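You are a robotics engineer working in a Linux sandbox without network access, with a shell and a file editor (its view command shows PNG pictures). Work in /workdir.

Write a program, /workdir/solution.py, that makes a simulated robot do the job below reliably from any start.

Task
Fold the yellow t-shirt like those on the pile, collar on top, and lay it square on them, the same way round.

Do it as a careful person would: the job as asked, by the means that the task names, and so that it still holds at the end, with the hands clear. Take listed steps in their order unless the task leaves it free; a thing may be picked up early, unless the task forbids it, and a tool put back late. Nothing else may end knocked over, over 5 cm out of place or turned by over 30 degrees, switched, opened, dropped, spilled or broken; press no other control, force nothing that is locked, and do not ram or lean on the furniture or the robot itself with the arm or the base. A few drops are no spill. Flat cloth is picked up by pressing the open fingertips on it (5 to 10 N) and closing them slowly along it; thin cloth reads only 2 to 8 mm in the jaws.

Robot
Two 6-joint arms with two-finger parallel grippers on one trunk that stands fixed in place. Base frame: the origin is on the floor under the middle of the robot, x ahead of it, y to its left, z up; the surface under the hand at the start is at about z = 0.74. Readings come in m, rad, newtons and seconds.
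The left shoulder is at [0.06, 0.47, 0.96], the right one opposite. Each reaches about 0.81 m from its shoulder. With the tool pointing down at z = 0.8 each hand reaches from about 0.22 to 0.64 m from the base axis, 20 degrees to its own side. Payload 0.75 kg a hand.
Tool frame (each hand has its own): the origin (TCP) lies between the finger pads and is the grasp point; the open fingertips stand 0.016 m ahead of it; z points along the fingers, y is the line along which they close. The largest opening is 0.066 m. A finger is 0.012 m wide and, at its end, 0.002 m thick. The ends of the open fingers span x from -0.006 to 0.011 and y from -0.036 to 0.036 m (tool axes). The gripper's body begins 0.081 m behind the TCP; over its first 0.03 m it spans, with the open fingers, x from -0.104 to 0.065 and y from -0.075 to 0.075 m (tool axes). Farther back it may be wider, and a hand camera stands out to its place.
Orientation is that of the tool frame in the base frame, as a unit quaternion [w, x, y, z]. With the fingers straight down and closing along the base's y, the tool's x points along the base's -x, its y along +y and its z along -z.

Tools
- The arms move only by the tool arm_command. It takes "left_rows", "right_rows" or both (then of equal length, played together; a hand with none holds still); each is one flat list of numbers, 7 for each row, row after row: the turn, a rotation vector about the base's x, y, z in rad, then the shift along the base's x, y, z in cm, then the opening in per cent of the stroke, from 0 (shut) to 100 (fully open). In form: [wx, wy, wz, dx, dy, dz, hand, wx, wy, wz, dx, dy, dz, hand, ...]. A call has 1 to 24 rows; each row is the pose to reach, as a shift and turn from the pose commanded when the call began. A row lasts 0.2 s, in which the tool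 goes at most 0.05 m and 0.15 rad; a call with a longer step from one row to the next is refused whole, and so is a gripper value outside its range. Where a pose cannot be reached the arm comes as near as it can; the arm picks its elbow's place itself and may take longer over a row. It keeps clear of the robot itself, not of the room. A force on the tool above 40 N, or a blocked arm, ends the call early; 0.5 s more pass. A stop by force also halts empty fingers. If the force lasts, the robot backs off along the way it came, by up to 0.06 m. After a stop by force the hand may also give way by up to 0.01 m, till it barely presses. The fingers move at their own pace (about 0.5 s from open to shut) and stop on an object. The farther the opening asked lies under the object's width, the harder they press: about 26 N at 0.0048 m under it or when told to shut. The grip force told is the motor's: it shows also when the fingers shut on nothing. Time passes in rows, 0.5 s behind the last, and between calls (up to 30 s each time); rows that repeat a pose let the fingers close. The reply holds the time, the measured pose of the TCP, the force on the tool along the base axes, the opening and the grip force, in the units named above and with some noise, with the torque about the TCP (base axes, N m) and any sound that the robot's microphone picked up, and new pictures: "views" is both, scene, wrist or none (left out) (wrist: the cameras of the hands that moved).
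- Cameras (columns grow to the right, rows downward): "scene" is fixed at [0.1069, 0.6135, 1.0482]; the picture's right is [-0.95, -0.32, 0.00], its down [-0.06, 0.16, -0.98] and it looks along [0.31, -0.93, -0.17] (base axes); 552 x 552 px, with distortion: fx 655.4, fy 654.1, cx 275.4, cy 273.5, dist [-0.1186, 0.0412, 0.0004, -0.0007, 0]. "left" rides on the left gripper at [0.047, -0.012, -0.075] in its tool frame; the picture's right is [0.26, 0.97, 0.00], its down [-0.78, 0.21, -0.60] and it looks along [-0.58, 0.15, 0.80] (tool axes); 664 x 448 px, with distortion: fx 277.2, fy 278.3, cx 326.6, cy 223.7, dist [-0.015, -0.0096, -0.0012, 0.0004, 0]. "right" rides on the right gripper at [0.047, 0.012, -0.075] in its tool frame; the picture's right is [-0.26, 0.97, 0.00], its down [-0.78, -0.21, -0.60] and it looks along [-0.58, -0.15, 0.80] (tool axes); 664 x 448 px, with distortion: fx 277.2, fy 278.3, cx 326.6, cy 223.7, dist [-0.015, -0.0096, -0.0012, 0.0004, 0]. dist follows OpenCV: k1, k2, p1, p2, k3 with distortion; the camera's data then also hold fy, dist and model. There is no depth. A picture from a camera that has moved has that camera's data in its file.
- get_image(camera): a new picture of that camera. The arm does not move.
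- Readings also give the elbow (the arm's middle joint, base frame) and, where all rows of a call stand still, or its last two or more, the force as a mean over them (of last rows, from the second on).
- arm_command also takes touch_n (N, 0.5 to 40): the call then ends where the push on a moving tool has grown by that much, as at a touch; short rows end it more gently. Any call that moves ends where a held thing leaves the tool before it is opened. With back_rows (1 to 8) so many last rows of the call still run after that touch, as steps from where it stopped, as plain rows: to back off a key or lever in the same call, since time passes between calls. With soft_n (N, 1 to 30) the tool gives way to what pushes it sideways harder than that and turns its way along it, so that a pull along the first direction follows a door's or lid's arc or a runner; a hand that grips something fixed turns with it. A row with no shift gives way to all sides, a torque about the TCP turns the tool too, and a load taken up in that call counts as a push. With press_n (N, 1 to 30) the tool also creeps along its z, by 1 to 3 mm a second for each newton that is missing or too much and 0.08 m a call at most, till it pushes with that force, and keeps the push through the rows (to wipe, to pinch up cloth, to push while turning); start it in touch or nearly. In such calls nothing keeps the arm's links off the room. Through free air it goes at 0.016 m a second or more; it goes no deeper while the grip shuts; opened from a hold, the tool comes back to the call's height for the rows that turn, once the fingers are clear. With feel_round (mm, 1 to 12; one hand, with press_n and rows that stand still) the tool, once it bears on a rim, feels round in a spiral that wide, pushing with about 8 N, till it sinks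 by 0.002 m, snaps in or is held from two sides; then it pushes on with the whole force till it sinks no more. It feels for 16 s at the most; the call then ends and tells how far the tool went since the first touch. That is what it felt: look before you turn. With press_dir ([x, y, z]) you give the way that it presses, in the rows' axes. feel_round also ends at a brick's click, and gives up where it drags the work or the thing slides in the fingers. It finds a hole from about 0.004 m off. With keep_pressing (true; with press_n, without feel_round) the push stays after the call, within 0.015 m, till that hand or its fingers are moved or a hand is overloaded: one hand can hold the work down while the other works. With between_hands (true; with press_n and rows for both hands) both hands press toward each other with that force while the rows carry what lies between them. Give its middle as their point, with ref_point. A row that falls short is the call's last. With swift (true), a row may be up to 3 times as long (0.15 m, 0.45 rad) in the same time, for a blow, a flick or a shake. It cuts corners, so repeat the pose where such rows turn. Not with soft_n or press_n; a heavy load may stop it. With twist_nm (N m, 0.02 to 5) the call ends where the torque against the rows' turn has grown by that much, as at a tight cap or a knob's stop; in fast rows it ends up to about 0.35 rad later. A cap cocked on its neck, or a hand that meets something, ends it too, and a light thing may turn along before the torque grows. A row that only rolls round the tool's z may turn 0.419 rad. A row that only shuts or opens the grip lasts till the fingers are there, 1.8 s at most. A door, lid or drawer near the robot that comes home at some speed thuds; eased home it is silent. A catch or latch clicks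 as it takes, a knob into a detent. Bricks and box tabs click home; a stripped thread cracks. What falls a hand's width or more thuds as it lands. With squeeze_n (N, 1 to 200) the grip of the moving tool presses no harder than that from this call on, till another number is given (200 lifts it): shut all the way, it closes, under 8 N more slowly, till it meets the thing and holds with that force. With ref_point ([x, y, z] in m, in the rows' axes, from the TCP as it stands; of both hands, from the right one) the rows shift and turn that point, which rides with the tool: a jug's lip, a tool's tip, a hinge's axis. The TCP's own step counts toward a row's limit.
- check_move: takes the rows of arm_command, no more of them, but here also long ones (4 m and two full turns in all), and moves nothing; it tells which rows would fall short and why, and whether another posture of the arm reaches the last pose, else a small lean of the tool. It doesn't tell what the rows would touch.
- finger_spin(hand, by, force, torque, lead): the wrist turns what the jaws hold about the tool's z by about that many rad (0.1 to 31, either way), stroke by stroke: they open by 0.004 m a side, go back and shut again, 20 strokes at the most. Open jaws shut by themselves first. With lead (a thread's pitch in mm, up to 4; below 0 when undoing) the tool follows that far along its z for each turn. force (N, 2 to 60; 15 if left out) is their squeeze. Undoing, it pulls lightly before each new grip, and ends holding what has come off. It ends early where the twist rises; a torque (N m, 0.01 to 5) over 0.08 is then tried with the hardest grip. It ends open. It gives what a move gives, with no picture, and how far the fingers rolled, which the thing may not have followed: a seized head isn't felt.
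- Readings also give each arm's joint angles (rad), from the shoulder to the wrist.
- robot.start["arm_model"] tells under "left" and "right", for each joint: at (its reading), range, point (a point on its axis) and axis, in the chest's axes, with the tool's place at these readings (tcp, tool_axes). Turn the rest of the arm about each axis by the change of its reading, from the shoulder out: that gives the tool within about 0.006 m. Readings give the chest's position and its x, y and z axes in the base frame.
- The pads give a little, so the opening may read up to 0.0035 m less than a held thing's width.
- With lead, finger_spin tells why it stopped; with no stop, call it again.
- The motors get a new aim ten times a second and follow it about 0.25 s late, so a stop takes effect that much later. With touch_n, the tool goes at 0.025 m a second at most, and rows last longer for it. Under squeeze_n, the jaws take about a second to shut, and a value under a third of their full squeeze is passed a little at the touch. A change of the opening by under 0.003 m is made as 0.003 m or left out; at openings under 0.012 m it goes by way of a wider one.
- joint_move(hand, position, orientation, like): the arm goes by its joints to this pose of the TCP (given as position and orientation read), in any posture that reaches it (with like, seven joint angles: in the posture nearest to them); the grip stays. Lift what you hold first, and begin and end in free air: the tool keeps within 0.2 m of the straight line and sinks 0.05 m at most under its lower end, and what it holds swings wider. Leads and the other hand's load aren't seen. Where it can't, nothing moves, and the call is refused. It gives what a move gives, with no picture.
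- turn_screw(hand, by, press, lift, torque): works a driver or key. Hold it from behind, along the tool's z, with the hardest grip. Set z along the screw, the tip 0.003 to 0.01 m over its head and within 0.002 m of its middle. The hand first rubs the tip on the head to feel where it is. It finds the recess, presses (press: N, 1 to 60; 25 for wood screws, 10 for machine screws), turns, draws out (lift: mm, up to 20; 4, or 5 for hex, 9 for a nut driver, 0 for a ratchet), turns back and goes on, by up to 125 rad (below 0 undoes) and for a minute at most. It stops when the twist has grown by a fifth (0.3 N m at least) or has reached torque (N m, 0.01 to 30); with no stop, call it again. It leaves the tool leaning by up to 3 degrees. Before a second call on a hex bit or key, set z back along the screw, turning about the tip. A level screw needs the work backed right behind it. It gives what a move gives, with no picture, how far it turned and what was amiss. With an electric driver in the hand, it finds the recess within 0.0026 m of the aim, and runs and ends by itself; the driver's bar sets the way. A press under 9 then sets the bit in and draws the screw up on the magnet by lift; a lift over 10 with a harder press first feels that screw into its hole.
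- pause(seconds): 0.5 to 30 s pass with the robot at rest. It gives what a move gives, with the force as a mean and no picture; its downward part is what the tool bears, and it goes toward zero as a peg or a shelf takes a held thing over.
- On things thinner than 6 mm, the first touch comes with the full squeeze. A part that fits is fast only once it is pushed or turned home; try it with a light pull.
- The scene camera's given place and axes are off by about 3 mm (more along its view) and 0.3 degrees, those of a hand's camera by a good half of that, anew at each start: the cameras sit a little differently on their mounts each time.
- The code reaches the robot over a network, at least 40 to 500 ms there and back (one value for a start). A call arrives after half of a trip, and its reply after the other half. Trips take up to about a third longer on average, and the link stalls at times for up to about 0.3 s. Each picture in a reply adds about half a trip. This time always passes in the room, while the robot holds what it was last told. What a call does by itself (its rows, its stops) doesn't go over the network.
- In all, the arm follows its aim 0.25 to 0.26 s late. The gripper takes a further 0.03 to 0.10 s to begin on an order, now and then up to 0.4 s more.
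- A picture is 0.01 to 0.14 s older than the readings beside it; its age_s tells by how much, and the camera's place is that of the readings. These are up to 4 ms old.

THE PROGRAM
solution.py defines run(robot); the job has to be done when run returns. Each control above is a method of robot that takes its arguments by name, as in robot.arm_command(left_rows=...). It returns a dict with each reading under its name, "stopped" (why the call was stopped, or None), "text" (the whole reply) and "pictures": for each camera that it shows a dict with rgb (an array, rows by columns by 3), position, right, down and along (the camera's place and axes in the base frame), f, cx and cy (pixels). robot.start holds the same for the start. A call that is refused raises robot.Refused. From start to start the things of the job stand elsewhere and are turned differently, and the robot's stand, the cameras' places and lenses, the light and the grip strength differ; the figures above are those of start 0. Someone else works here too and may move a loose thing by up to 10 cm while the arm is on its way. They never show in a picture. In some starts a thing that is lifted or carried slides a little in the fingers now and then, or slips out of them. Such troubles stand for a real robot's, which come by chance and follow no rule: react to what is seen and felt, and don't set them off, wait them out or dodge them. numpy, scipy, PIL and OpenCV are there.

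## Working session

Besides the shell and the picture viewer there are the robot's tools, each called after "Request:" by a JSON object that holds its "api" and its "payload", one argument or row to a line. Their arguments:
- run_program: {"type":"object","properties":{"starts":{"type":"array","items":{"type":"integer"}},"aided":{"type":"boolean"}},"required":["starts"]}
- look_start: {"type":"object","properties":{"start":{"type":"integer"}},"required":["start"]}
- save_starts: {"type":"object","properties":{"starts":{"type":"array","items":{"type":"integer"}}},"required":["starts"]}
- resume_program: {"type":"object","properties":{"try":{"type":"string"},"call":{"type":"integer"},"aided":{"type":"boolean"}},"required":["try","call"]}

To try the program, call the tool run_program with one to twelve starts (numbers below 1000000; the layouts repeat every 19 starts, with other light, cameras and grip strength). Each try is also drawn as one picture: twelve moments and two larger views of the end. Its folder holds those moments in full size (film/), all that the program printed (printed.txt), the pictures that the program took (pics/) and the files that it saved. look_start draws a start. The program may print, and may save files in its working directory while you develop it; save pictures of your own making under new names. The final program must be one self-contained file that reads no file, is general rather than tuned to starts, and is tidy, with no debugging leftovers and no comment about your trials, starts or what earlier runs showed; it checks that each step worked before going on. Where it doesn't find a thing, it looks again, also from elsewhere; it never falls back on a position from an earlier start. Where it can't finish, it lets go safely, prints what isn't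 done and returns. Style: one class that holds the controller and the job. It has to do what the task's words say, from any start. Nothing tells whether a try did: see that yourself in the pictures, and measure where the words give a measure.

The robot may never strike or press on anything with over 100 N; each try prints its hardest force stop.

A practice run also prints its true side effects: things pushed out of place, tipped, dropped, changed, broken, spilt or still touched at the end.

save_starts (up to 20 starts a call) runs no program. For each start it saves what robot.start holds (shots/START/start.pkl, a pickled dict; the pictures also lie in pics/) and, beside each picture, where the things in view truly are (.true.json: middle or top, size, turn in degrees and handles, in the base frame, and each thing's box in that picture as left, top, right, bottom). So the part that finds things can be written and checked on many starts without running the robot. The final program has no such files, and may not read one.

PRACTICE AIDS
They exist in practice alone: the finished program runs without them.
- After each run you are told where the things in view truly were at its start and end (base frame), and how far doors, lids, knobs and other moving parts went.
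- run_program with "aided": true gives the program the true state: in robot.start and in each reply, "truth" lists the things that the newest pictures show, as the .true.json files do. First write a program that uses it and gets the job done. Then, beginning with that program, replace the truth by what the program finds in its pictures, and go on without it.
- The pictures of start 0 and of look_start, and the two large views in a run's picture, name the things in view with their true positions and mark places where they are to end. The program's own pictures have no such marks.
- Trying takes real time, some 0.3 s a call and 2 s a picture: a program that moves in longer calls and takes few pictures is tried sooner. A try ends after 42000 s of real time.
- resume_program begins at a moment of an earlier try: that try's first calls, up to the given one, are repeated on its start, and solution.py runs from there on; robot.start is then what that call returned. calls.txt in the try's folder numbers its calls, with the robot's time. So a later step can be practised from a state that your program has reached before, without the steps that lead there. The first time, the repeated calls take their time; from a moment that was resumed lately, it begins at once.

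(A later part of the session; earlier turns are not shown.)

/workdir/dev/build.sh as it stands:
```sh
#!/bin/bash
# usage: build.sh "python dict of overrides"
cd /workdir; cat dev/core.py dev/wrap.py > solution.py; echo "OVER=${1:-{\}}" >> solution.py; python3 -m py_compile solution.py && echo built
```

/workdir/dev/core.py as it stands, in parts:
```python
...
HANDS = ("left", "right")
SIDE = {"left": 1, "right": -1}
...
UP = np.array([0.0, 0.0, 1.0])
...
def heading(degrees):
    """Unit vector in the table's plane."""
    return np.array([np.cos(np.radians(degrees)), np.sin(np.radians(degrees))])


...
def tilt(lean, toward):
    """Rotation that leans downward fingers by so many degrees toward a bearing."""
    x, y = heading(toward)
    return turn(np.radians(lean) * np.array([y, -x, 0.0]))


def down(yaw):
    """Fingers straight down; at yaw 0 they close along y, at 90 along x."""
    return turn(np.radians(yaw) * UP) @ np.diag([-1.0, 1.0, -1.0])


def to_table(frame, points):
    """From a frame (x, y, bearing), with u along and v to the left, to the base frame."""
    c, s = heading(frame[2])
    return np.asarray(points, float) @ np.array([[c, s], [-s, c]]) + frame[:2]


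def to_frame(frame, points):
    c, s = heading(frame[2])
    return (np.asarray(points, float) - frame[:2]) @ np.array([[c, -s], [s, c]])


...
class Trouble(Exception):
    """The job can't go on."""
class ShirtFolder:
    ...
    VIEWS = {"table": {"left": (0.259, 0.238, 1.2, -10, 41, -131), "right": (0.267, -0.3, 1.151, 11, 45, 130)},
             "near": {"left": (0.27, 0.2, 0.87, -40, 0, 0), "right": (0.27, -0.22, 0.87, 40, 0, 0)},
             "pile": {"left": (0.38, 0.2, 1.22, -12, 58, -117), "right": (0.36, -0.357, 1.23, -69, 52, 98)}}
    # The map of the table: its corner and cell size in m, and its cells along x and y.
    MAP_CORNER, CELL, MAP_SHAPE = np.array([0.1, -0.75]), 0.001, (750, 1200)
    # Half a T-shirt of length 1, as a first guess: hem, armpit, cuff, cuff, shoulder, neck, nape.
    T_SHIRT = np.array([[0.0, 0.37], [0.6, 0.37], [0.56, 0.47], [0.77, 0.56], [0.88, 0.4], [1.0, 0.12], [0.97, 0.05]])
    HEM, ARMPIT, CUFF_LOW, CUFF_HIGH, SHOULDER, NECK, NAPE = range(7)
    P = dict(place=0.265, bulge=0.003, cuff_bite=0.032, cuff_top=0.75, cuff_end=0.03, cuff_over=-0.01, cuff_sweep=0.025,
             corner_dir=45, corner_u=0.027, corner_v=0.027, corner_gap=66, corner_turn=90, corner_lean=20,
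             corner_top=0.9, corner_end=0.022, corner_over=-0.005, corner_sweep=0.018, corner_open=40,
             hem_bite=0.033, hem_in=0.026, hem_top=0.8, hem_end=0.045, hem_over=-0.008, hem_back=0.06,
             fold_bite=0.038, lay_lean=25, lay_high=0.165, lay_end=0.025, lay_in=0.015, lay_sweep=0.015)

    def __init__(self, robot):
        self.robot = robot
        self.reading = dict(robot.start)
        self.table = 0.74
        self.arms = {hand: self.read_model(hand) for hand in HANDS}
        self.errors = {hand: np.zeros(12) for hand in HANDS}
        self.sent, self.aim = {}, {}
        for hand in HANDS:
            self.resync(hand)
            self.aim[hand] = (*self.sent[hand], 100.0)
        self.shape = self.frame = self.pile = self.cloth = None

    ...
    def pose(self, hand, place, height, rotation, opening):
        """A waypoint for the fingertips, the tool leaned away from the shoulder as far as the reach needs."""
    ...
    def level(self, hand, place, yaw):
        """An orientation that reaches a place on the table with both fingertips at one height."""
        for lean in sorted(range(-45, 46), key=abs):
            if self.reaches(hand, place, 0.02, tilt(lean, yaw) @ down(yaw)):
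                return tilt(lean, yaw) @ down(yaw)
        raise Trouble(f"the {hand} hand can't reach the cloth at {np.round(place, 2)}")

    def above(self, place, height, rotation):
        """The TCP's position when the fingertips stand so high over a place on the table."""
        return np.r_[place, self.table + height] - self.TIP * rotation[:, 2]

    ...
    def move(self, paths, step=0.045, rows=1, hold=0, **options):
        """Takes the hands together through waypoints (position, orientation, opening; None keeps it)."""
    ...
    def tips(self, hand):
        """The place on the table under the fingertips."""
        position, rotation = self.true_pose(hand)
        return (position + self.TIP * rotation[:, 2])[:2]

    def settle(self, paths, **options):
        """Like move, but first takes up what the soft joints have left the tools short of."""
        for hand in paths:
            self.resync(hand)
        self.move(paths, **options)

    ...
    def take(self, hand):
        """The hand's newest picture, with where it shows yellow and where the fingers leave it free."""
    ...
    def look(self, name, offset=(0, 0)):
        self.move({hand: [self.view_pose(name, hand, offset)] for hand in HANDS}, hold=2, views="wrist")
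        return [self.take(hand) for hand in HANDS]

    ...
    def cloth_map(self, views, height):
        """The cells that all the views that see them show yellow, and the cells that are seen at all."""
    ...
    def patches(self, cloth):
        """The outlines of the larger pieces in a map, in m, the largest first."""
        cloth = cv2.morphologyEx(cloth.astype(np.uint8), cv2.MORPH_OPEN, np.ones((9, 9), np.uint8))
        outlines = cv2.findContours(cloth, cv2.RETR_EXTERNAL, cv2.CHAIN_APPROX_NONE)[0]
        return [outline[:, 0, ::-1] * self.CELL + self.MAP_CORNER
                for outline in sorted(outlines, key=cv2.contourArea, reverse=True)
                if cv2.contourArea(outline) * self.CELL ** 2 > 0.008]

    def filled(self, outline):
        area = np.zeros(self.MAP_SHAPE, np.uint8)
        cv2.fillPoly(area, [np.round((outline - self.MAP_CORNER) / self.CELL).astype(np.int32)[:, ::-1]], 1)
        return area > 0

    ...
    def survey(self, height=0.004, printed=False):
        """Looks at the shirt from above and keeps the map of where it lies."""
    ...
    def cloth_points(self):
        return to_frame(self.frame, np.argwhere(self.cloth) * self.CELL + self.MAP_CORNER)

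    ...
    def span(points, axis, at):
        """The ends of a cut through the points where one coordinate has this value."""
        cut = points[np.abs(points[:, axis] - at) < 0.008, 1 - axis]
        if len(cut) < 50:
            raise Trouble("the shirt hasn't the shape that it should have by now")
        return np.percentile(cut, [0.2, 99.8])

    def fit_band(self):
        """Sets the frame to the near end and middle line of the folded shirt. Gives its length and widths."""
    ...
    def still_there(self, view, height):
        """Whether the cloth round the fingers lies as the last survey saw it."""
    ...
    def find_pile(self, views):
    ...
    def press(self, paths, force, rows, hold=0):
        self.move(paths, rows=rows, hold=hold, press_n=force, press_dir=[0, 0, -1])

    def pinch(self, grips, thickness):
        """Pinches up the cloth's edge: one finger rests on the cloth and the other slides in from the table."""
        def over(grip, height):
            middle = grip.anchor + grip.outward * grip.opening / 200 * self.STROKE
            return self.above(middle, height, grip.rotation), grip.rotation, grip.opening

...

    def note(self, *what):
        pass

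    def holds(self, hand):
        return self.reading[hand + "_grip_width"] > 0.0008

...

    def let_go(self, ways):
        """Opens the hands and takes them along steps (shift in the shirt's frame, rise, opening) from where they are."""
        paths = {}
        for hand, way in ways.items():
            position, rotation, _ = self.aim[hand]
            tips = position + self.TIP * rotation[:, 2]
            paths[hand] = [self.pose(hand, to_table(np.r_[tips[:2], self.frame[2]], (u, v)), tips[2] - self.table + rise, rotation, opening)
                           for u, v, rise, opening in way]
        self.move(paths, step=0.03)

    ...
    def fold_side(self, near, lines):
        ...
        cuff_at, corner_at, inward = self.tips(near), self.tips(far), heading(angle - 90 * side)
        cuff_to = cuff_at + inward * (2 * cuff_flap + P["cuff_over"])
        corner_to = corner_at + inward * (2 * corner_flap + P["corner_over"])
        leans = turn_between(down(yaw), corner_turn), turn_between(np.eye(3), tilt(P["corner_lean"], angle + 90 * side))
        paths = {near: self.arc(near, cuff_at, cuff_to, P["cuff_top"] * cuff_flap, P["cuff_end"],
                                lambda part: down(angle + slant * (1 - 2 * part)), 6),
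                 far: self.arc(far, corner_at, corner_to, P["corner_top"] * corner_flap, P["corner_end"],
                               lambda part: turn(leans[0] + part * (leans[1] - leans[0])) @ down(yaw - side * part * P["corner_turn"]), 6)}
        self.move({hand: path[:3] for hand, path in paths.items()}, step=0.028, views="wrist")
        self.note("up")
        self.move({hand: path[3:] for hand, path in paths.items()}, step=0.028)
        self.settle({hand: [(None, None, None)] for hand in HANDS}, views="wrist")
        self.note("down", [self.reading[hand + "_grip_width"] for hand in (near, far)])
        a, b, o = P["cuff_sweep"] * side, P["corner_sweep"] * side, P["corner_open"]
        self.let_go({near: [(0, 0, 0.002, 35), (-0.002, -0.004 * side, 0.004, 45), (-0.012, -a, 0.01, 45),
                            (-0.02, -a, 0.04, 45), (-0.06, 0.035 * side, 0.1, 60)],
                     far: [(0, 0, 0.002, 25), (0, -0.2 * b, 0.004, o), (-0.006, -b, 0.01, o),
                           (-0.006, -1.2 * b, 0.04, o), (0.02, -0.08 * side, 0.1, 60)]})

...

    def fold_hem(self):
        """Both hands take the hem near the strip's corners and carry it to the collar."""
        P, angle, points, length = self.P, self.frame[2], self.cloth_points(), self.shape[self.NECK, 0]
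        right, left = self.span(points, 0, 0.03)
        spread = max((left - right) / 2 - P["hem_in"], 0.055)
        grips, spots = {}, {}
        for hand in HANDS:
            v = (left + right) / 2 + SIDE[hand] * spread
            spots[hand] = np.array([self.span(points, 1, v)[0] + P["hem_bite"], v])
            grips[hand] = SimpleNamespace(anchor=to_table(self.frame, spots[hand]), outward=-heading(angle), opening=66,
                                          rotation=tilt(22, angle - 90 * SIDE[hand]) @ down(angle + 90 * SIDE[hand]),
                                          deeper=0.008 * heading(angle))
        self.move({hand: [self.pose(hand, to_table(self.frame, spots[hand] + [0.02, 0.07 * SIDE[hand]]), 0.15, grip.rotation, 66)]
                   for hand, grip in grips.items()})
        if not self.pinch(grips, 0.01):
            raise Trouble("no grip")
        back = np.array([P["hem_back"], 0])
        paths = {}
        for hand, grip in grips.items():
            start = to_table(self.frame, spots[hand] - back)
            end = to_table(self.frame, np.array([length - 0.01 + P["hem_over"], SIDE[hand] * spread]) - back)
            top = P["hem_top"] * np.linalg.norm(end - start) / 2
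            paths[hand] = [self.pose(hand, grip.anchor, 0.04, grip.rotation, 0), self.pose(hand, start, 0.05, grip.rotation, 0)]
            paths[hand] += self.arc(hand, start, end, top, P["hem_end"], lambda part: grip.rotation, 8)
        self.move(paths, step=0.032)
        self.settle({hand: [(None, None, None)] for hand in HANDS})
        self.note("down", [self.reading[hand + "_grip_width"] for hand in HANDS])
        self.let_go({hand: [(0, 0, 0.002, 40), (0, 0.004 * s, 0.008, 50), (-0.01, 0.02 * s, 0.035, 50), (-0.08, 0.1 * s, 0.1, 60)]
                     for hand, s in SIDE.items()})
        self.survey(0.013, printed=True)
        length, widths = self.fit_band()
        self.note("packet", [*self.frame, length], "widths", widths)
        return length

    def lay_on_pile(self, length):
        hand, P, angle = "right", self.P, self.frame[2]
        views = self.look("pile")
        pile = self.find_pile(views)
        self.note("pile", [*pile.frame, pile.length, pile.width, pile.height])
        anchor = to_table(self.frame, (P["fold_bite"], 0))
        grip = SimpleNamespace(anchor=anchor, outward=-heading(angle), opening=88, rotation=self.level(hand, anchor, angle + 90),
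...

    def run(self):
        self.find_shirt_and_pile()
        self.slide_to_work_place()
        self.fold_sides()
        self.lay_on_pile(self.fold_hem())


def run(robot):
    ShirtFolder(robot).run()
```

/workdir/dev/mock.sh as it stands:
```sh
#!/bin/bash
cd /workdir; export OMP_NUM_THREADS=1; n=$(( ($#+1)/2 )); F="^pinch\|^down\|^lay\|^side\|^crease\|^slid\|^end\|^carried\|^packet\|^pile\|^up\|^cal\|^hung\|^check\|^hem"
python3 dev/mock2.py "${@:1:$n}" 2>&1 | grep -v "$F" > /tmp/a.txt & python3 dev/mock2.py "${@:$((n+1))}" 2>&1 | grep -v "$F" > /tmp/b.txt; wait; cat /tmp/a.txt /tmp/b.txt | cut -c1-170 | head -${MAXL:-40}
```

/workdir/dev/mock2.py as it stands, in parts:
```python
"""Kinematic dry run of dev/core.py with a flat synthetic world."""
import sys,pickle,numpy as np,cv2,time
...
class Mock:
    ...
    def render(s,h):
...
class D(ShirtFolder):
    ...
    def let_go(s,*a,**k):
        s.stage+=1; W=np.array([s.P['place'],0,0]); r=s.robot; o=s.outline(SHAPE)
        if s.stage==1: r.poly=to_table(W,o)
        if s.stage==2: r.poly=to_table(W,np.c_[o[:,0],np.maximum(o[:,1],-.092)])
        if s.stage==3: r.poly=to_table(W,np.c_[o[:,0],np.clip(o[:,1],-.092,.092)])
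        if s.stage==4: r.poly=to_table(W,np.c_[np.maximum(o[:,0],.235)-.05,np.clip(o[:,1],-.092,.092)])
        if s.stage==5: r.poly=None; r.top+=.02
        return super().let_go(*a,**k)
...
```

View /workdir/dev/s.png

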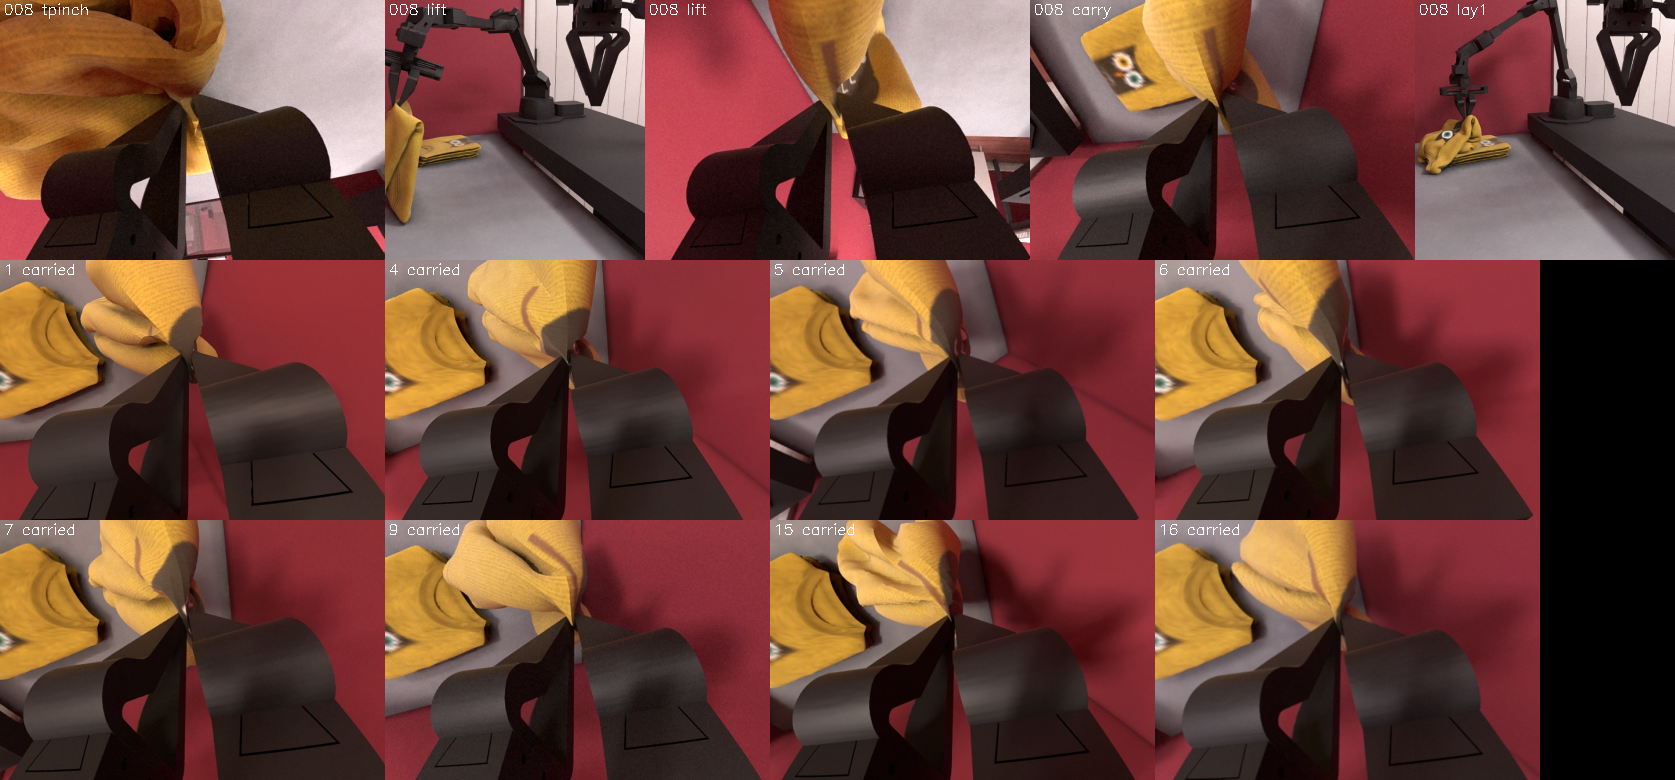

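```bash
cd /workdir && grep -B7 "== pinch3" runs/012_start[457]/trace.txt | grep "tip=" | cut -c1-130 | head -12; python3 - <<'EOF'
s=open('dev/core.py').read()
def rep(a,b):
    global s
    assert s.count(a)==1,a
    s=s.replace(a,b)
a=s.index('    P = dict(place'); b=s.index('    def __init__')
s=s[:a]+'''    P = dict(place=0.268, bulge=0.003, cuff_bite=0.032, cuff_top=0.75, cuff_end=0.03, cuff_over=-0.008, cuff_sweep=0.025,
             corner_dir=35, corner_u=0.027, corner_v=0.021, corner_gap=58, corner_turn=75, corner_lean=28,
             corner_top=0.9, corner_end=0.022, corner_over=-0.003, corner_sweep=0.018, corner_open=40,
             hem_bite=0.03, hem_gap=62, hem_in=0.018, hem_tilt=7, hem_lift=0.24, hem_taut=0.004, hem_end=0.035, hem_over=-0.005, hem_lean=-10, hem_sweep=0.015,
             fold_at=0.022, fold_gap=70, fold_tilt=8, peel=1.0,
             lay_from=0.1, lay_lean=25, lay_high=0.165, lay_end=0.025, lay_in=0.015, lay_sweep=0.015)

'''+s[b:]
a=s.index('        def over(grip, height):'); b=s.index('    def note(')
s=s[:a]+'''        def half_gap(grip):
            """From the resting fingertip to the middle between the open ones."""
            axis = grip.rotation[:, 1]
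            return axis * np.sign(axis[:2] @ grip.outward) * grip.opening / 200 * self.STROKE

        def over(grip, height):
            reach = half_gap(grip)
            return self.above(grip.anchor + reach[:2], height + abs(reach[2]), grip.rotation), grip.rotation, grip.opening

        self.move({hand: [over(grip, 0.06)] for hand, grip in grips.items()}, hold=1, views="wrist")
        if not all(self.still_there(self.take(hand), thickness / 2) for hand in grips):
            self.note("moved", pic=False)
        for _ in range(3):
            self.settle({hand: [over(grip, 0.013)] for hand, grip in grips.items()}, step=0.025)
            self.press({hand: [(None, None, None)] for hand in grips}, 7, rows=6)
            self.press({hand: [(self.aim[hand][0] - half_gap(grip), None, 0)] for hand, grip in grips.items()}, 7, rows=7, hold=1)
            self.note("pinch", [self.reading[hand + "_grip_width"] for hand in grips])
            grips = {hand: grip for hand, grip in grips.items() if not self.holds(hand)}
            if not grips:
                return True
            for grip in grips.values():
                grip.anchor = grip.anchor + grip.deeper
            self.move({hand: [(self.aim[hand][0] + 0.02 * UP, None, grip.opening), over(grip, 0.045)]
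                       for hand, grip in grips.items()}, rows=2)
        return False

'''+s[b:]
rep('''        self.move({hand: path[:3] for hand, path in paths.items()}, step=0.028, views="wrist")
        self.note("up")
        self.move({hand: path[3:] for hand, path in paths.items()}, step=0.028)
        self.settle({hand: [(None, None, None)] for hand in HANDS}, views="wrist")
        self.note("down", [self.reading[hand + "_grip_width"] for hand in (near, far)])
''','''        self.move(paths, step=0.028)
        self.settle({hand: [(None, None, None)] for hand in HANDS})
        self.note("down", [self.reading[hand + "_grip_width"] for hand in (near, far)], pic=False)
''')
a=s.index('    def fold_hem('); b=s.index('    def run(self):')
s=s[:a]+'''    def fold_hem(self):
        """Both hands take the hem near the strip's corners, lift it, which draws the collar nearer, and lay it on the collar."""
        P, angle, points, length = self.P, self.frame[2], self.cloth_points(), self.shape[self.NECK, 0]
        right, left = self.span(points, 0, 0.03)
        spread = max((left - right) / 2 - P["hem_in"], 0.055)
        grips, spots = {}, {}

        def turned(hand, lean):
            return tilt(lean, angle) @ tilt(20, angle - 90 * SIDE[hand]) @ down(angle + 90 * SIDE[hand])

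        for hand in HANDS:
            v = (left + right) / 2 + SIDE[hand] * spread
            spots[hand] = np.array([self.span(points, 1, v)[0] + P["hem_bite"], v])
            grips[hand] = SimpleNamespace(anchor=to_table(self.frame, spots[hand]), outward=-heading(angle), opening=P["hem_gap"],
                                          rotation=turned(hand, P["hem_tilt"]), deeper=0.008 * heading(angle))
        self.move({hand: [self.pose(hand, to_table(self.frame, spots[hand] + [0.02, 0.07 * SIDE[hand]]), 0.15, grip.rotation, 66)]
                   for hand, grip in grips.items()})
        if not self.pinch(grips, 0.01):
            raise Trouble("no grip")
        spread += P["hem_taut"]

        def both(u, v, height, lean):
            return {hand: self.pose(hand, to_table(self.frame, (u, v + SIDE[hand] * spread)), height, turned(hand, lean), 0) for hand in HANDS}

        def follow(steps, **options):
            self.move({hand: [step[hand] for step in steps] for hand in HANDS}, step=0.032, **options)

        follow([both(P["hem_bite"], 0, 0.06, 10), both(0.01, 0, P["hem_lift"], 18)], hold=1, views="wrist")
        cloth = self.cloth_map([self.take(hand) for hand in HANDS], 0.004)[0]
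        points = to_frame(self.frame, np.argwhere(self.filled(self.patches(cloth)[0])) * self.CELL + self.MAP_CORNER)
        collar = np.percentile(points[np.abs(points[:, 1]) < 0.1, 0], 99.8)
        middle = self.span(points, 0, collar - 0.06).mean()
        self.note("hem", [collar, middle], [self.reading[hand + "_grip_width"] for hand in HANDS])
        fold, end = collar - length / 2 + 0.01, collar - P["hem_bite"] + P["hem_over"]
        steps = [both(fold + (end - fold) * np.sin(part * np.pi / 2), middle * (1 + part) / 2,
                      P["hem_end"] * part + min(0.175, P["hem_lift"]) * np.cos(part * np.pi / 2), P["hem_lean"] * part)
                 for part in np.linspace(0, 1, 6)]
        follow(steps)
        self.settle({hand: [(None, None, None)] for hand in HANDS})
        self.note("down", [self.reading[hand + "_grip_width"] for hand in HANDS])
        a = P["hem_sweep"]
        self.let_go({hand: [(0, 0, 0.002, 35), (0.3 * a, 0.002 * s, 0.004, 45), (a, 0.006 * s, 0.012, 45), (a, 0.02 * s, 0.04, 45), (-0.05, 0.1 * s, 0.1, 60)]
                     for hand, s in SIDE.items()})
        self.survey(0.013, printed=True)
        length, widths = self.fit_band()
        self.note("packet", [*self.frame, length], "widths", widths)
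        return length

    def lay_on_pile(self, length):
        hand, P, angle = "right", self.P, self.frame[2]
        views = self.look("pile")
        pile = self.find_pile(views)
        self.note("pile", [*pile.frame, pile.length, pile.width, pile.height], pic=False)
        anchor = to_table(self.frame, (P["fold_at"], 0))
        grip = SimpleNamespace(anchor=anchor, outward=heading(angle) * (1 if P["fold_tilt"] > 30 else -1), opening=P["fold_gap"],
                               rotation=tilt(P["fold_tilt"], angle) @ self.level(hand, anchor, angle + 90), deeper=0.008 * heading(angle))
        watch = lambda x, y, z, lean: (np.array([x, y, z]), tilt(lean, -90) @ down(-90), 100)
        self.move({hand: [self.pose(hand, anchor - [0.0, 0.08], 0.22, down(angle + 45), 88)], "left": [watch(anchor[0] + 0.1, 0.26, 0.92, 40)]})
        if not self.pinch({hand: grip}, 0.03):
            raise Trouble("no grip")
        top, way = pile.height, pile.frame[2]
        along = lambda u: to_table(pile.frame, (u, 0))
        turned = lambda lean: tilt(lean, way) @ down(way - 90)
        start = to_frame(self.frame, self.tips(hand))[0]
        still = (None, None, None)
        rise = lambda height, v: to_table(self.frame, (start + P["peel"] * min(height - 0.02, 0.16), v))
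        lifted = rise(0.27, -0.04)
        self.move({hand: [still], "left": [still]}, views="wrist")
        self.note("hung0")
        self.move({hand: [self.pose(hand, rise(0.11, 0), 0.11, down(angle + 90), 0)], "left": [still]}, step=0.04, views="wrist")
        self.note("hung1")
        self.move({hand: [self.pose(hand, rise(0.19, 0), 0.19, down(angle + 90), 0), self.pose(hand, lifted, 0.27, down(angle + 90), 0)],
                   "left": [still, still]}, step=0.04, hold=2, views="wrist")
        self.note("hung2")
        beyond, end = pile.length / 2 + P["lay_from"], -(length + 0.012) / 2 + P["lay_in"]
        self.move({hand: [self.pose(hand, (lifted + along(beyond)) / 2, top + 0.26, down((angle + way) / 2), 0),
                          self.pose(hand, along(beyond), top + 0.25, turned(P["lay_lean"]), 0)],
                   "left": [still, watch(0.46, 0.0, 0.93, 42)]}, step=0.04, hold=2, views="wrist")
        self.note("carried", [self.reading[hand + "_grip_width"]])
        self.move({hand: [self.pose(hand, along(beyond - 0.03), top + P["lay_high"], turned(P["lay_lean"]), 0),
                          self.pose(hand, along(beyond - 0.11), top + P["lay_high"] - 0.03, turned(P["lay_lean"]), 0)],
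                   "left": [still, still]}, step=0.03, views="wrist")
        self.note("lay1")
        self.move({hand: [self.pose(hand, along(end + 0.04), top + P["lay_end"] + 0.02, turned(P["lay_lean"] / 3), 0),
                          self.pose(hand, along(end), top + P["lay_end"], turned(0), 0)]}, step=0.025)
        self.settle({hand: [still], "left": [still]}, views="wrist")
        self.note("lay2", [self.reading[hand + "_grip_width"]])
        self.frame, a = pile.frame, P["lay_sweep"]
        self.let_go({hand: [(0, 0, 0.001, 35), (-0.3 * a, 0, 0.002, 45), (-a, 0, 0.008, 45), (-a, 0, 0.04, 45), (0.03, 0, 0.14, 100)]})
        self.move({"left": [watch(0.4, 0.22, 1.05, 40)]})
        self.look("pile")
        self.note("end")

'''+s[b:]
open('dev/core.py','w').write(s)
m=open('dev/mock2.py').read()
m=m.replace("np.maximum(o[:,0],.235)-.05,","np.maximum(o[:,0],.235)-s.shift,").replace("    def let_go(s","""    def cloth_map(s,views,h):
        if s.stage==3 and s.reading['left_grip_width']<.01 and not hasattr(s,'shift'):
            s.shift=.16 if s.P['hem_lift']>.2 else .07; s.robot.poly=s.robot.poly-[s.shift,0]; s.reading['pictures']={h:s.robot.render(h) for h in HANDS}; views=[s.take(h) for h in HANDS]
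        return super().cloth_map(views,h)
    def let_go(s""")
open('dev/mock2.py','w').write(m)
EOF
dev/build.sh "{4:dict(peel=.25,hem_tilt=0),5:dict(fold_at=.068,fold_gap=88,fold_tilt=0,peel=.25,hem_tilt=13),6:dict(fold_at=.068,fold_gap=88,fold_tilt=0,hem_in=.012),7:dict(fold_at=.035,fold_gap=50,fold_tilt=0,hem_in=.012,hem_tilt=13),9:dict(fold_at=.035,fold_gap=50,fold_tilt=0,peel=.25,hem_bite=.022,hem_gap=50),12:dict(fold_at=.008,fold_gap=100,fold_tilt=48,hem_lift=.16),14:dict(fold_at=.008,fold_gap=100,fold_tilt=48,hem_lift=.16,peel=.25,hem_tilt=13),15:dict(fold_at=.038,fold_gap=88,fold_tilt=0,hem_lean=-25),16:dict(fold_at=.05,fold_gap=70,fold_tilt=0,hem_taut=.01,lay_from=.03,lay_high=.19,lay_lean=10),0:dict(lay_from=.03,lay_high=.19,lay_lean=10,hem_bite=.038,hem_gap=75),13:dict(fold_at=.068,fold_gap=88,fold_tilt=0,peel=1.25,hem_end=.05,hem_sweep=0)}"; dev/mock.sh 1 12 13 15 7 0; grep hem /tmp/a.txt
```

```text
runs/012_start4/trace.txt-   r tip=[ 0.278 -0.077  0.023] aim-p=[-1. -5. -3.] dR=[-0.  1. -0.] F=[0.5, 0.8, 3.3] w=0.0435
runs/012_start4/trace.txt-   l tip=[0.272 0.049 0.006] aim-p=[-1.  5. -5.] dR=[0. 0. 0.] F=[0.5, -0.4, 4.4] w=0.0449
runs/012_start4/trace.txt-   r tip=[ 0.278 -0.078  0.004] aim-p=[-1. -4. -5.] dR=[-0.  1. -0.] F=[-0.1, 0.1, 4.8] w=0.0435
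runs/012_start4/trace.txt-   l tip=[0.287 0.047 0.003] aim-p=[ 5.  8. -5.] dR=[1. 1. 1.] F=[-5.6, 4.1, 9.8] w=0.0032
runs/012_start4/trace.txt-   r tip=[ 0.295 -0.074  0.004] aim-p=[ 4. -7. -5.] dR=[-1.  1. -1.] F=[-5.2, -4.6, 8.4] w=0.0067
runs/012_start5/trace.txt-   r tip=[ 0.278 -0.08   0.023] aim-p=[-0. -4. -3.] dR=[-0.  0.  0.] F=[0.7, 1.2, 2.5] w=0.0425
runs/012_start5/trace.txt-   l tip=[0.273 0.043 0.005] aim-p=[-3.  4. -5.] dR=[1. 0. 0.] F=[0.7, -1.1, 3.4] w=0.0425
runs/012_start5/trace.txt-   r tip=[ 0.278 -0.08   0.003] aim-p=[-0. -3. -5.] dR=[0. 0. 0.] F=[-0.1, -0.8, 5.2] w=0.0425
runs/012_start5/trace.txt-   l tip=[0.288 0.04  0.004] aim-p=[ 3.  8. -5.] dR=[1. 0. 1.] F=[-4.8, 4.1, 7.9] w=0.0067
runs/012_start5/trace.txt-   r tip=[ 0.294 -0.076  0.003] aim-p=[ 5. -7. -5.] dR=[-1.  1. -0.] F=[-6.1, -5.1, 11.1] w=0.0057
runs/012_start7/trace.txt-   r tip=[ 0.264 -0.063  0.024] aim-p=[-2. -4. -4.] dR=[-0.  0. -0.] F=[-0.2, 1.0, 2.8] w=0.0448
runs/012_start7/trace.txt-   l tip=[0.26  0.058 0.005] aim-p=[-1.  4. -5.] dR=[ 1.  0. -0.] F=[-0.1, -0.5, 3.1] w=0.0434
built
start 1 time 111.5 cpu 15
start 12 time 113.0 cpu 15
start 13 time 111.7 cpu 15
start 15 time 112.4 cpu 15
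start 7 time 112.6 cpu 15
start 0 time 112.2 cpu 15
```

Request:
{"api": "run_program", "payload": {
  "starts": [0,1,4,5,6,7,9,12,13,14,15,16]
}}

```text
start 0: the program ran to its end; ended at 169 s after 73 calls; force stops 0; side effects: none; picture: runs/013_start0/film.png
truly, at the start (base frame, m): yellow t-shirt middle [0.428, -0.022, 0.742], its own corners (two of the hem, then the upper outer ends) [[0.197, -0.189, 0.742], [0.197, 0.144, 0.742], [0.543, 0.23, 0.743], [0.543, -0.274, 0.743]], the middle of its top edge [0.631, -0.022, 0.742], 100% lying open; folded yellow t-shirt middle [0.365, -0.436, 0.771], turned -89.0 degrees; folded yellow t-shirt middle [0.376, -0.443, 0.75], turned -91.0 degrees
truly, at the end (base frame, m): yellow t-shirt middle [0.366, -0.434, 0.798], its own corners (two of the hem, then the upper outer ends) [[0.469, -0.343, 0.784], [0.472, -0.516, 0.775], [0.394, -0.372, 0.807], [0.417, -0.489, 0.8]], the middle of its top edge [0.448, -0.414, 0.788], 26% lying open

start 1: the program ran to its end; ended at 164 s after 72 calls; force stops 0; side effects: none; picture: runs/013_start1/film.png
truly, at the start (base frame, m): yellow t-shirt middle [0.428, -0.022, 0.742], its own corners (two of the hem, then the upper outer ends) [[0.197, -0.189, 0.742], [0.197, 0.144, 0.742], [0.543, 0.23, 0.743], [0.543, -0.274, 0.743]], the middle of its top edge [0.631, -0.022, 0.742], 100% lying open; folded yellow t-shirt middle [0.428, -0.442, 0.771], turned -65.0 degrees; folded yellow t-shirt middle [0.44, -0.446, 0.75], turned -68.0 degrees
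truly, at the end (base frame, m): yellow t-shirt middle [0.429, -0.441, 0.796], its own corners (two of the hem, then the upper outer ends) [[0.485, -0.317, 0.749], [0.56, -0.479, 0.753], [0.445, -0.386, 0.8], [0.484, -0.473, 0.805]], the middle of its top edge [0.496, -0.4, 0.793], 30% lying open

start 4: the program ran to its end; ended at 167 s after 73 calls; force stops 0; side effects: none; picture: runs/013_start4/film.png
truly, at the start (base frame, m): yellow t-shirt middle [0.428, -0.022, 0.742], its own corners (two of the hem, then the upper outer ends) [[0.197, -0.189, 0.742], [0.197, 0.144, 0.742], [0.543, 0.23, 0.743], [0.543, -0.274, 0.743]], the middle of its top edge [0.631, -0.022, 0.742], 100% lying open; folded yellow t-shirt middle [0.354, -0.459, 0.771], turned -87.0 degrees; folded yellow t-shirt middle [0.366, -0.465, 0.75], turned -90.0 degrees
truly, at the end (base frame, m): yellow t-shirt middle [0.353, -0.446, 0.797], its own corners (two of the hem, then the upper outer ends) [[0.456, -0.345, 0.781], [0.48, -0.52, 0.785], [0.374, -0.381, 0.798], [0.4, -0.495, 0.796]], the middle of its top edge [0.441, -0.42, 0.799], 28% lying open

start 5: the program ran to its end; ended at 171 s after 73 calls; force stops 0; side effects: none; picture: runs/013_start5/film.png
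truly, at the start (base frame, m): yellow t-shirt middle [0.428, -0.022, 0.742], its own corners (two of the hem, then the upper outer ends) [[0.197, -0.189, 0.742], [0.197, 0.144, 0.742], [0.543, 0.23, 0.743], [0.543, -0.274, 0.743]], the middle of its top edge [0.631, -0.022, 0.742], 100% lying open; folded yellow t-shirt middle [0.359, -0.391, 0.771], turned -101.0 degrees; folded yellow t-shirt middle [0.367, -0.404, 0.75], turned -104.0 degrees
truly, at the end (base frame, m): yellow t-shirt middle [0.326, -0.378, 0.803], its own corners (two of the hem, then the upper outer ends) [[0.426, -0.357, 0.786], [0.412, -0.431, 0.796], [0.336, -0.337, 0.793], [0.328, -0.428, 0.819]], the middle of its top edge [0.442, -0.4, 0.783], 21% lying open

start 6: the program ran to its end; ended at 163 s after 73 calls; force stops 0; side effects: none; picture: runs/013_start6/film.png
truly, at the start (base frame, m): yellow t-shirt middle [0.428, -0.022, 0.742], its own corners (two of the hem, then the upper outer ends) [[0.197, -0.189, 0.742], [0.197, 0.144, 0.742], [0.543, 0.23, 0.743], [0.543, -0.274, 0.743]], the middle of its top edge [0.631, -0.022, 0.742], 100% lying open; folded yellow t-shirt middle [0.411, -0.396, 0.771], turned -87.0 degrees; folded yellow t-shirt middle [0.423, -0.402, 0.75], turned -90.0 degrees
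truly, at the end (base frame, m): yellow t-shirt middle [0.37, -0.384, 0.803], its own corners (two of the hem, then the upper outer ends) [[0.46, -0.344, 0.793], [0.476, -0.411, 0.788], [0.362, -0.342, 0.792], [0.387, -0.417, 0.8]], the middle of its top edge [0.499, -0.36, 0.783], 22% lying open

start 7: the program ran to its end; ended at 131 s after 73 calls; force stops 0; side effects: none; picture: runs/013_start7/film.png
truly, at the start (base frame, m): yellow t-shirt middle [0.428, -0.022, 0.742], its own corners (two of the hem, then the upper outer ends) [[0.197, -0.189, 0.742], [0.197, 0.144, 0.742], [0.543, 0.23, 0.743], [0.543, -0.274, 0.743]], the middle of its top edge [0.631, -0.022, 0.742], 100% lying open; folded yellow t-shirt middle [0.338, -0.36, 0.771], turned -90.0 degrees; folded yellow t-shirt middle [0.349, -0.369, 0.75], turned -93.0 degrees
truly, at the end (base frame, m): yellow t-shirt middle [0.362, -0.354, 0.799], its own corners (two of the hem, then the upper outer ends) [[0.436, -0.29, 0.78], [0.431, -0.376, 0.767], [0.433, -0.32, 0.767], [0.444, -0.372, 0.78]], the middle of its top edge [0.447, -0.343, 0.777], 23% lying open

start 9: the program ran to its end; ended at 137 s after 72 calls; force stops 0; side effects: none; picture: runs/013_start9/film.png
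truly, at the start (base frame, m): yellow t-shirt middle [0.428, -0.022, 0.742], its own corners (two of the hem, then the upper outer ends) [[0.197, -0.189, 0.742], [0.197, 0.144, 0.742], [0.543, 0.23, 0.743], [0.543, -0.274, 0.743]], the middle of its top edge [0.631, -0.022, 0.742], 100% lying open; folded yellow t-shirt middle [0.42, -0.429, 0.771], turned -78.0 degrees; folded yellow t-shirt middle [0.433, -0.428, 0.75], turned -81.0 degrees
truly, at the end (base frame, m): yellow t-shirt middle [0.468, -0.401, 0.797], its own corners (two of the hem, then the upper outer ends) [[0.518, -0.401, 0.765], [0.544, -0.452, 0.749], [0.536, -0.353, 0.771], [0.545, -0.406, 0.777]], the middle of its top edge [0.559, -0.353, 0.761], 25% lying open

start 12: the program ran to its end; ended at 147 s after 66 calls; force stops 0; side effects: none; picture: runs/013_start12/film.png
truly, at the start (base frame, m): yellow t-shirt middle [0.428, -0.022, 0.742], its own corners (two of the hem, then the upper outer ends) [[0.197, -0.189, 0.742], [0.197, 0.144, 0.742], [0.543, 0.23, 0.743], [0.543, -0.274, 0.743]], the middle of its top edge [0.631, -0.022, 0.742], 100% lying open; folded yellow t-shirt middle [0.408, -0.432, 0.771], turned -93.0 degrees; folded yellow t-shirt middle [0.418, -0.443, 0.75], turned -95.0 degrees
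truly, at the end (base frame, m): yellow t-shirt middle [0.471, -0.005, 0.752], its own corners (two of the hem, then the upper outer ends) [[0.596, -0.042, 0.745], [0.57, 0.085, 0.756], [0.496, -0.06, 0.751], [0.482, 0.057, 0.746]], the middle of its top edge [0.577, -0.001, 0.742], 28% lying open; folded yellow t-shirt middle [0.408, -0.432, 0.771], turned -93.0 degrees; folded yellow t-shirt middle [0.418, -0.443, 0.75], turned -95.0 degrees

start 13: the program ran to its end; ended at 149 s after 72 calls; force stops 0; side effects: none; picture: runs/013_start13/film.png
truly, at the start (base frame, m): yellow t-shirt middle [0.428, -0.022, 0.742], its own corners (two of the hem, then the upper outer ends) [[0.197, -0.189, 0.742], [0.197, 0.144, 0.742], [0.543, 0.23, 0.743], [0.543, -0.274, 0.743]], the middle of its top edge [0.631, -0.022, 0.742], 100% lying open; folded yellow t-shirt middle [0.34, -0.441, 0.771], turned -66.0 degrees; folded yellow t-shirt middle [0.352, -0.445, 0.75], turned -68.0 degrees
truly, at the end (base frame, m): yellow t-shirt middle [0.299, -0.454, 0.802], its own corners (two of the hem, then the upper outer ends) [[0.367, -0.38, 0.797], [0.431, -0.473, 0.801], [0.274, -0.422, 0.794], [0.297, -0.442, 0.807]], the middle of its top edge [0.409, -0.382, 0.79], 23% lying open

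start 14: the program ran to its end; ended at 145 s after 66 calls; force stops 0; side effects: owl tee is still touched; picture: runs/013_start14/film.png
truly, at the start (base frame, m): yellow t-shirt middle [0.428, -0.022, 0.742], its own corners (two of the hem, then the upper outer ends) [[0.197, -0.189, 0.742], [0.197, 0.144, 0.742], [0.543, 0.23, 0.743], [0.543, -0.274, 0.743]], the middle of its top edge [0.631, -0.022, 0.742], 100% lying open; folded yellow t-shirt middle [0.382, -0.425, 0.771], turned -73.0 degrees; folded yellow t-shirt middle [0.395, -0.425, 0.75], turned -75.0 degrees
truly, at the end (base frame, m): yellow t-shirt middle [0.473, -0.021, 0.753], its own corners (two of the hem, then the upper outer ends) [[0.569, -0.044, 0.756], [0.551, 0.063, 0.754], [0.535, -0.046, 0.753], [0.498, 0.056, 0.747]], the middle of its top edge [0.597, -0.003, 0.742], 29% lying open; folded yellow t-shirt middle [0.382, -0.425, 0.771], turned -73.0 degrees; folded yellow t-shirt middle [0.395, -0.425, 0.75], turned -75.0 degrees

start 15: the program ran to its end; ended at 140 s after 73 calls; force stops 0; side effects: none; picture: runs/013_start15/film.png
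truly, at the start (base frame, m): yellow t-shirt middle [0.428, -0.022, 0.742], its own corners (two of the hem, then the upper outer ends) [[0.197, -0.189, 0.742], [0.197, 0.144, 0.742], [0.543, 0.23, 0.743], [0.543, -0.274, 0.743]], the middle of its top edge [0.631, -0.022, 0.742], 100% lying open; folded yellow t-shirt middle [0.374, -0.437, 0.771], turned -92.0 degrees; folded yellow t-shirt middle [0.384, -0.447, 0.75], turned -94.0 degrees
truly, at the end (base frame, m): yellow t-shirt middle [0.351, -0.43, 0.799], its own corners (two of the hem, then the upper outer ends) [[0.482, -0.402, 0.794], [0.465, -0.509, 0.796], [0.36, -0.368, 0.793], [0.37, -0.474, 0.795]], the middle of its top edge [0.451, -0.444, 0.808], 24% lying open

start 16: the program ran to its end; ended at 154 s after 73 calls; force stops 0; side effects: none; picture: runs/013_start16/film.png
truly, at the start (base frame, m): yellow t-shirt middle [0.428, -0.022, 0.742], its own corners (two of the hem, then the upper outer ends) [[0.197, -0.189, 0.742], [0.197, 0.144, 0.742], [0.543, 0.23, 0.743], [0.543, -0.274, 0.743]], the middle of its top edge [0.631, -0.022, 0.742], 100% lying open; folded yellow t-shirt middle [0.402, -0.404, 0.771], turned -93.0 degrees; folded yellow t-shirt middle [0.412, -0.415, 0.75], turned -95.0 degrees
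truly, at the end (base frame, m): yellow t-shirt middle [0.395, -0.4, 0.801], its own corners (two of the hem, then the upper outer ends) [[0.487, -0.312, 0.774], [0.464, -0.467, 0.785], [0.374, -0.356, 0.813], [0.465, -0.397, 0.783]], the middle of its top edge [0.509, -0.445, 0.784], 27% lying open
```

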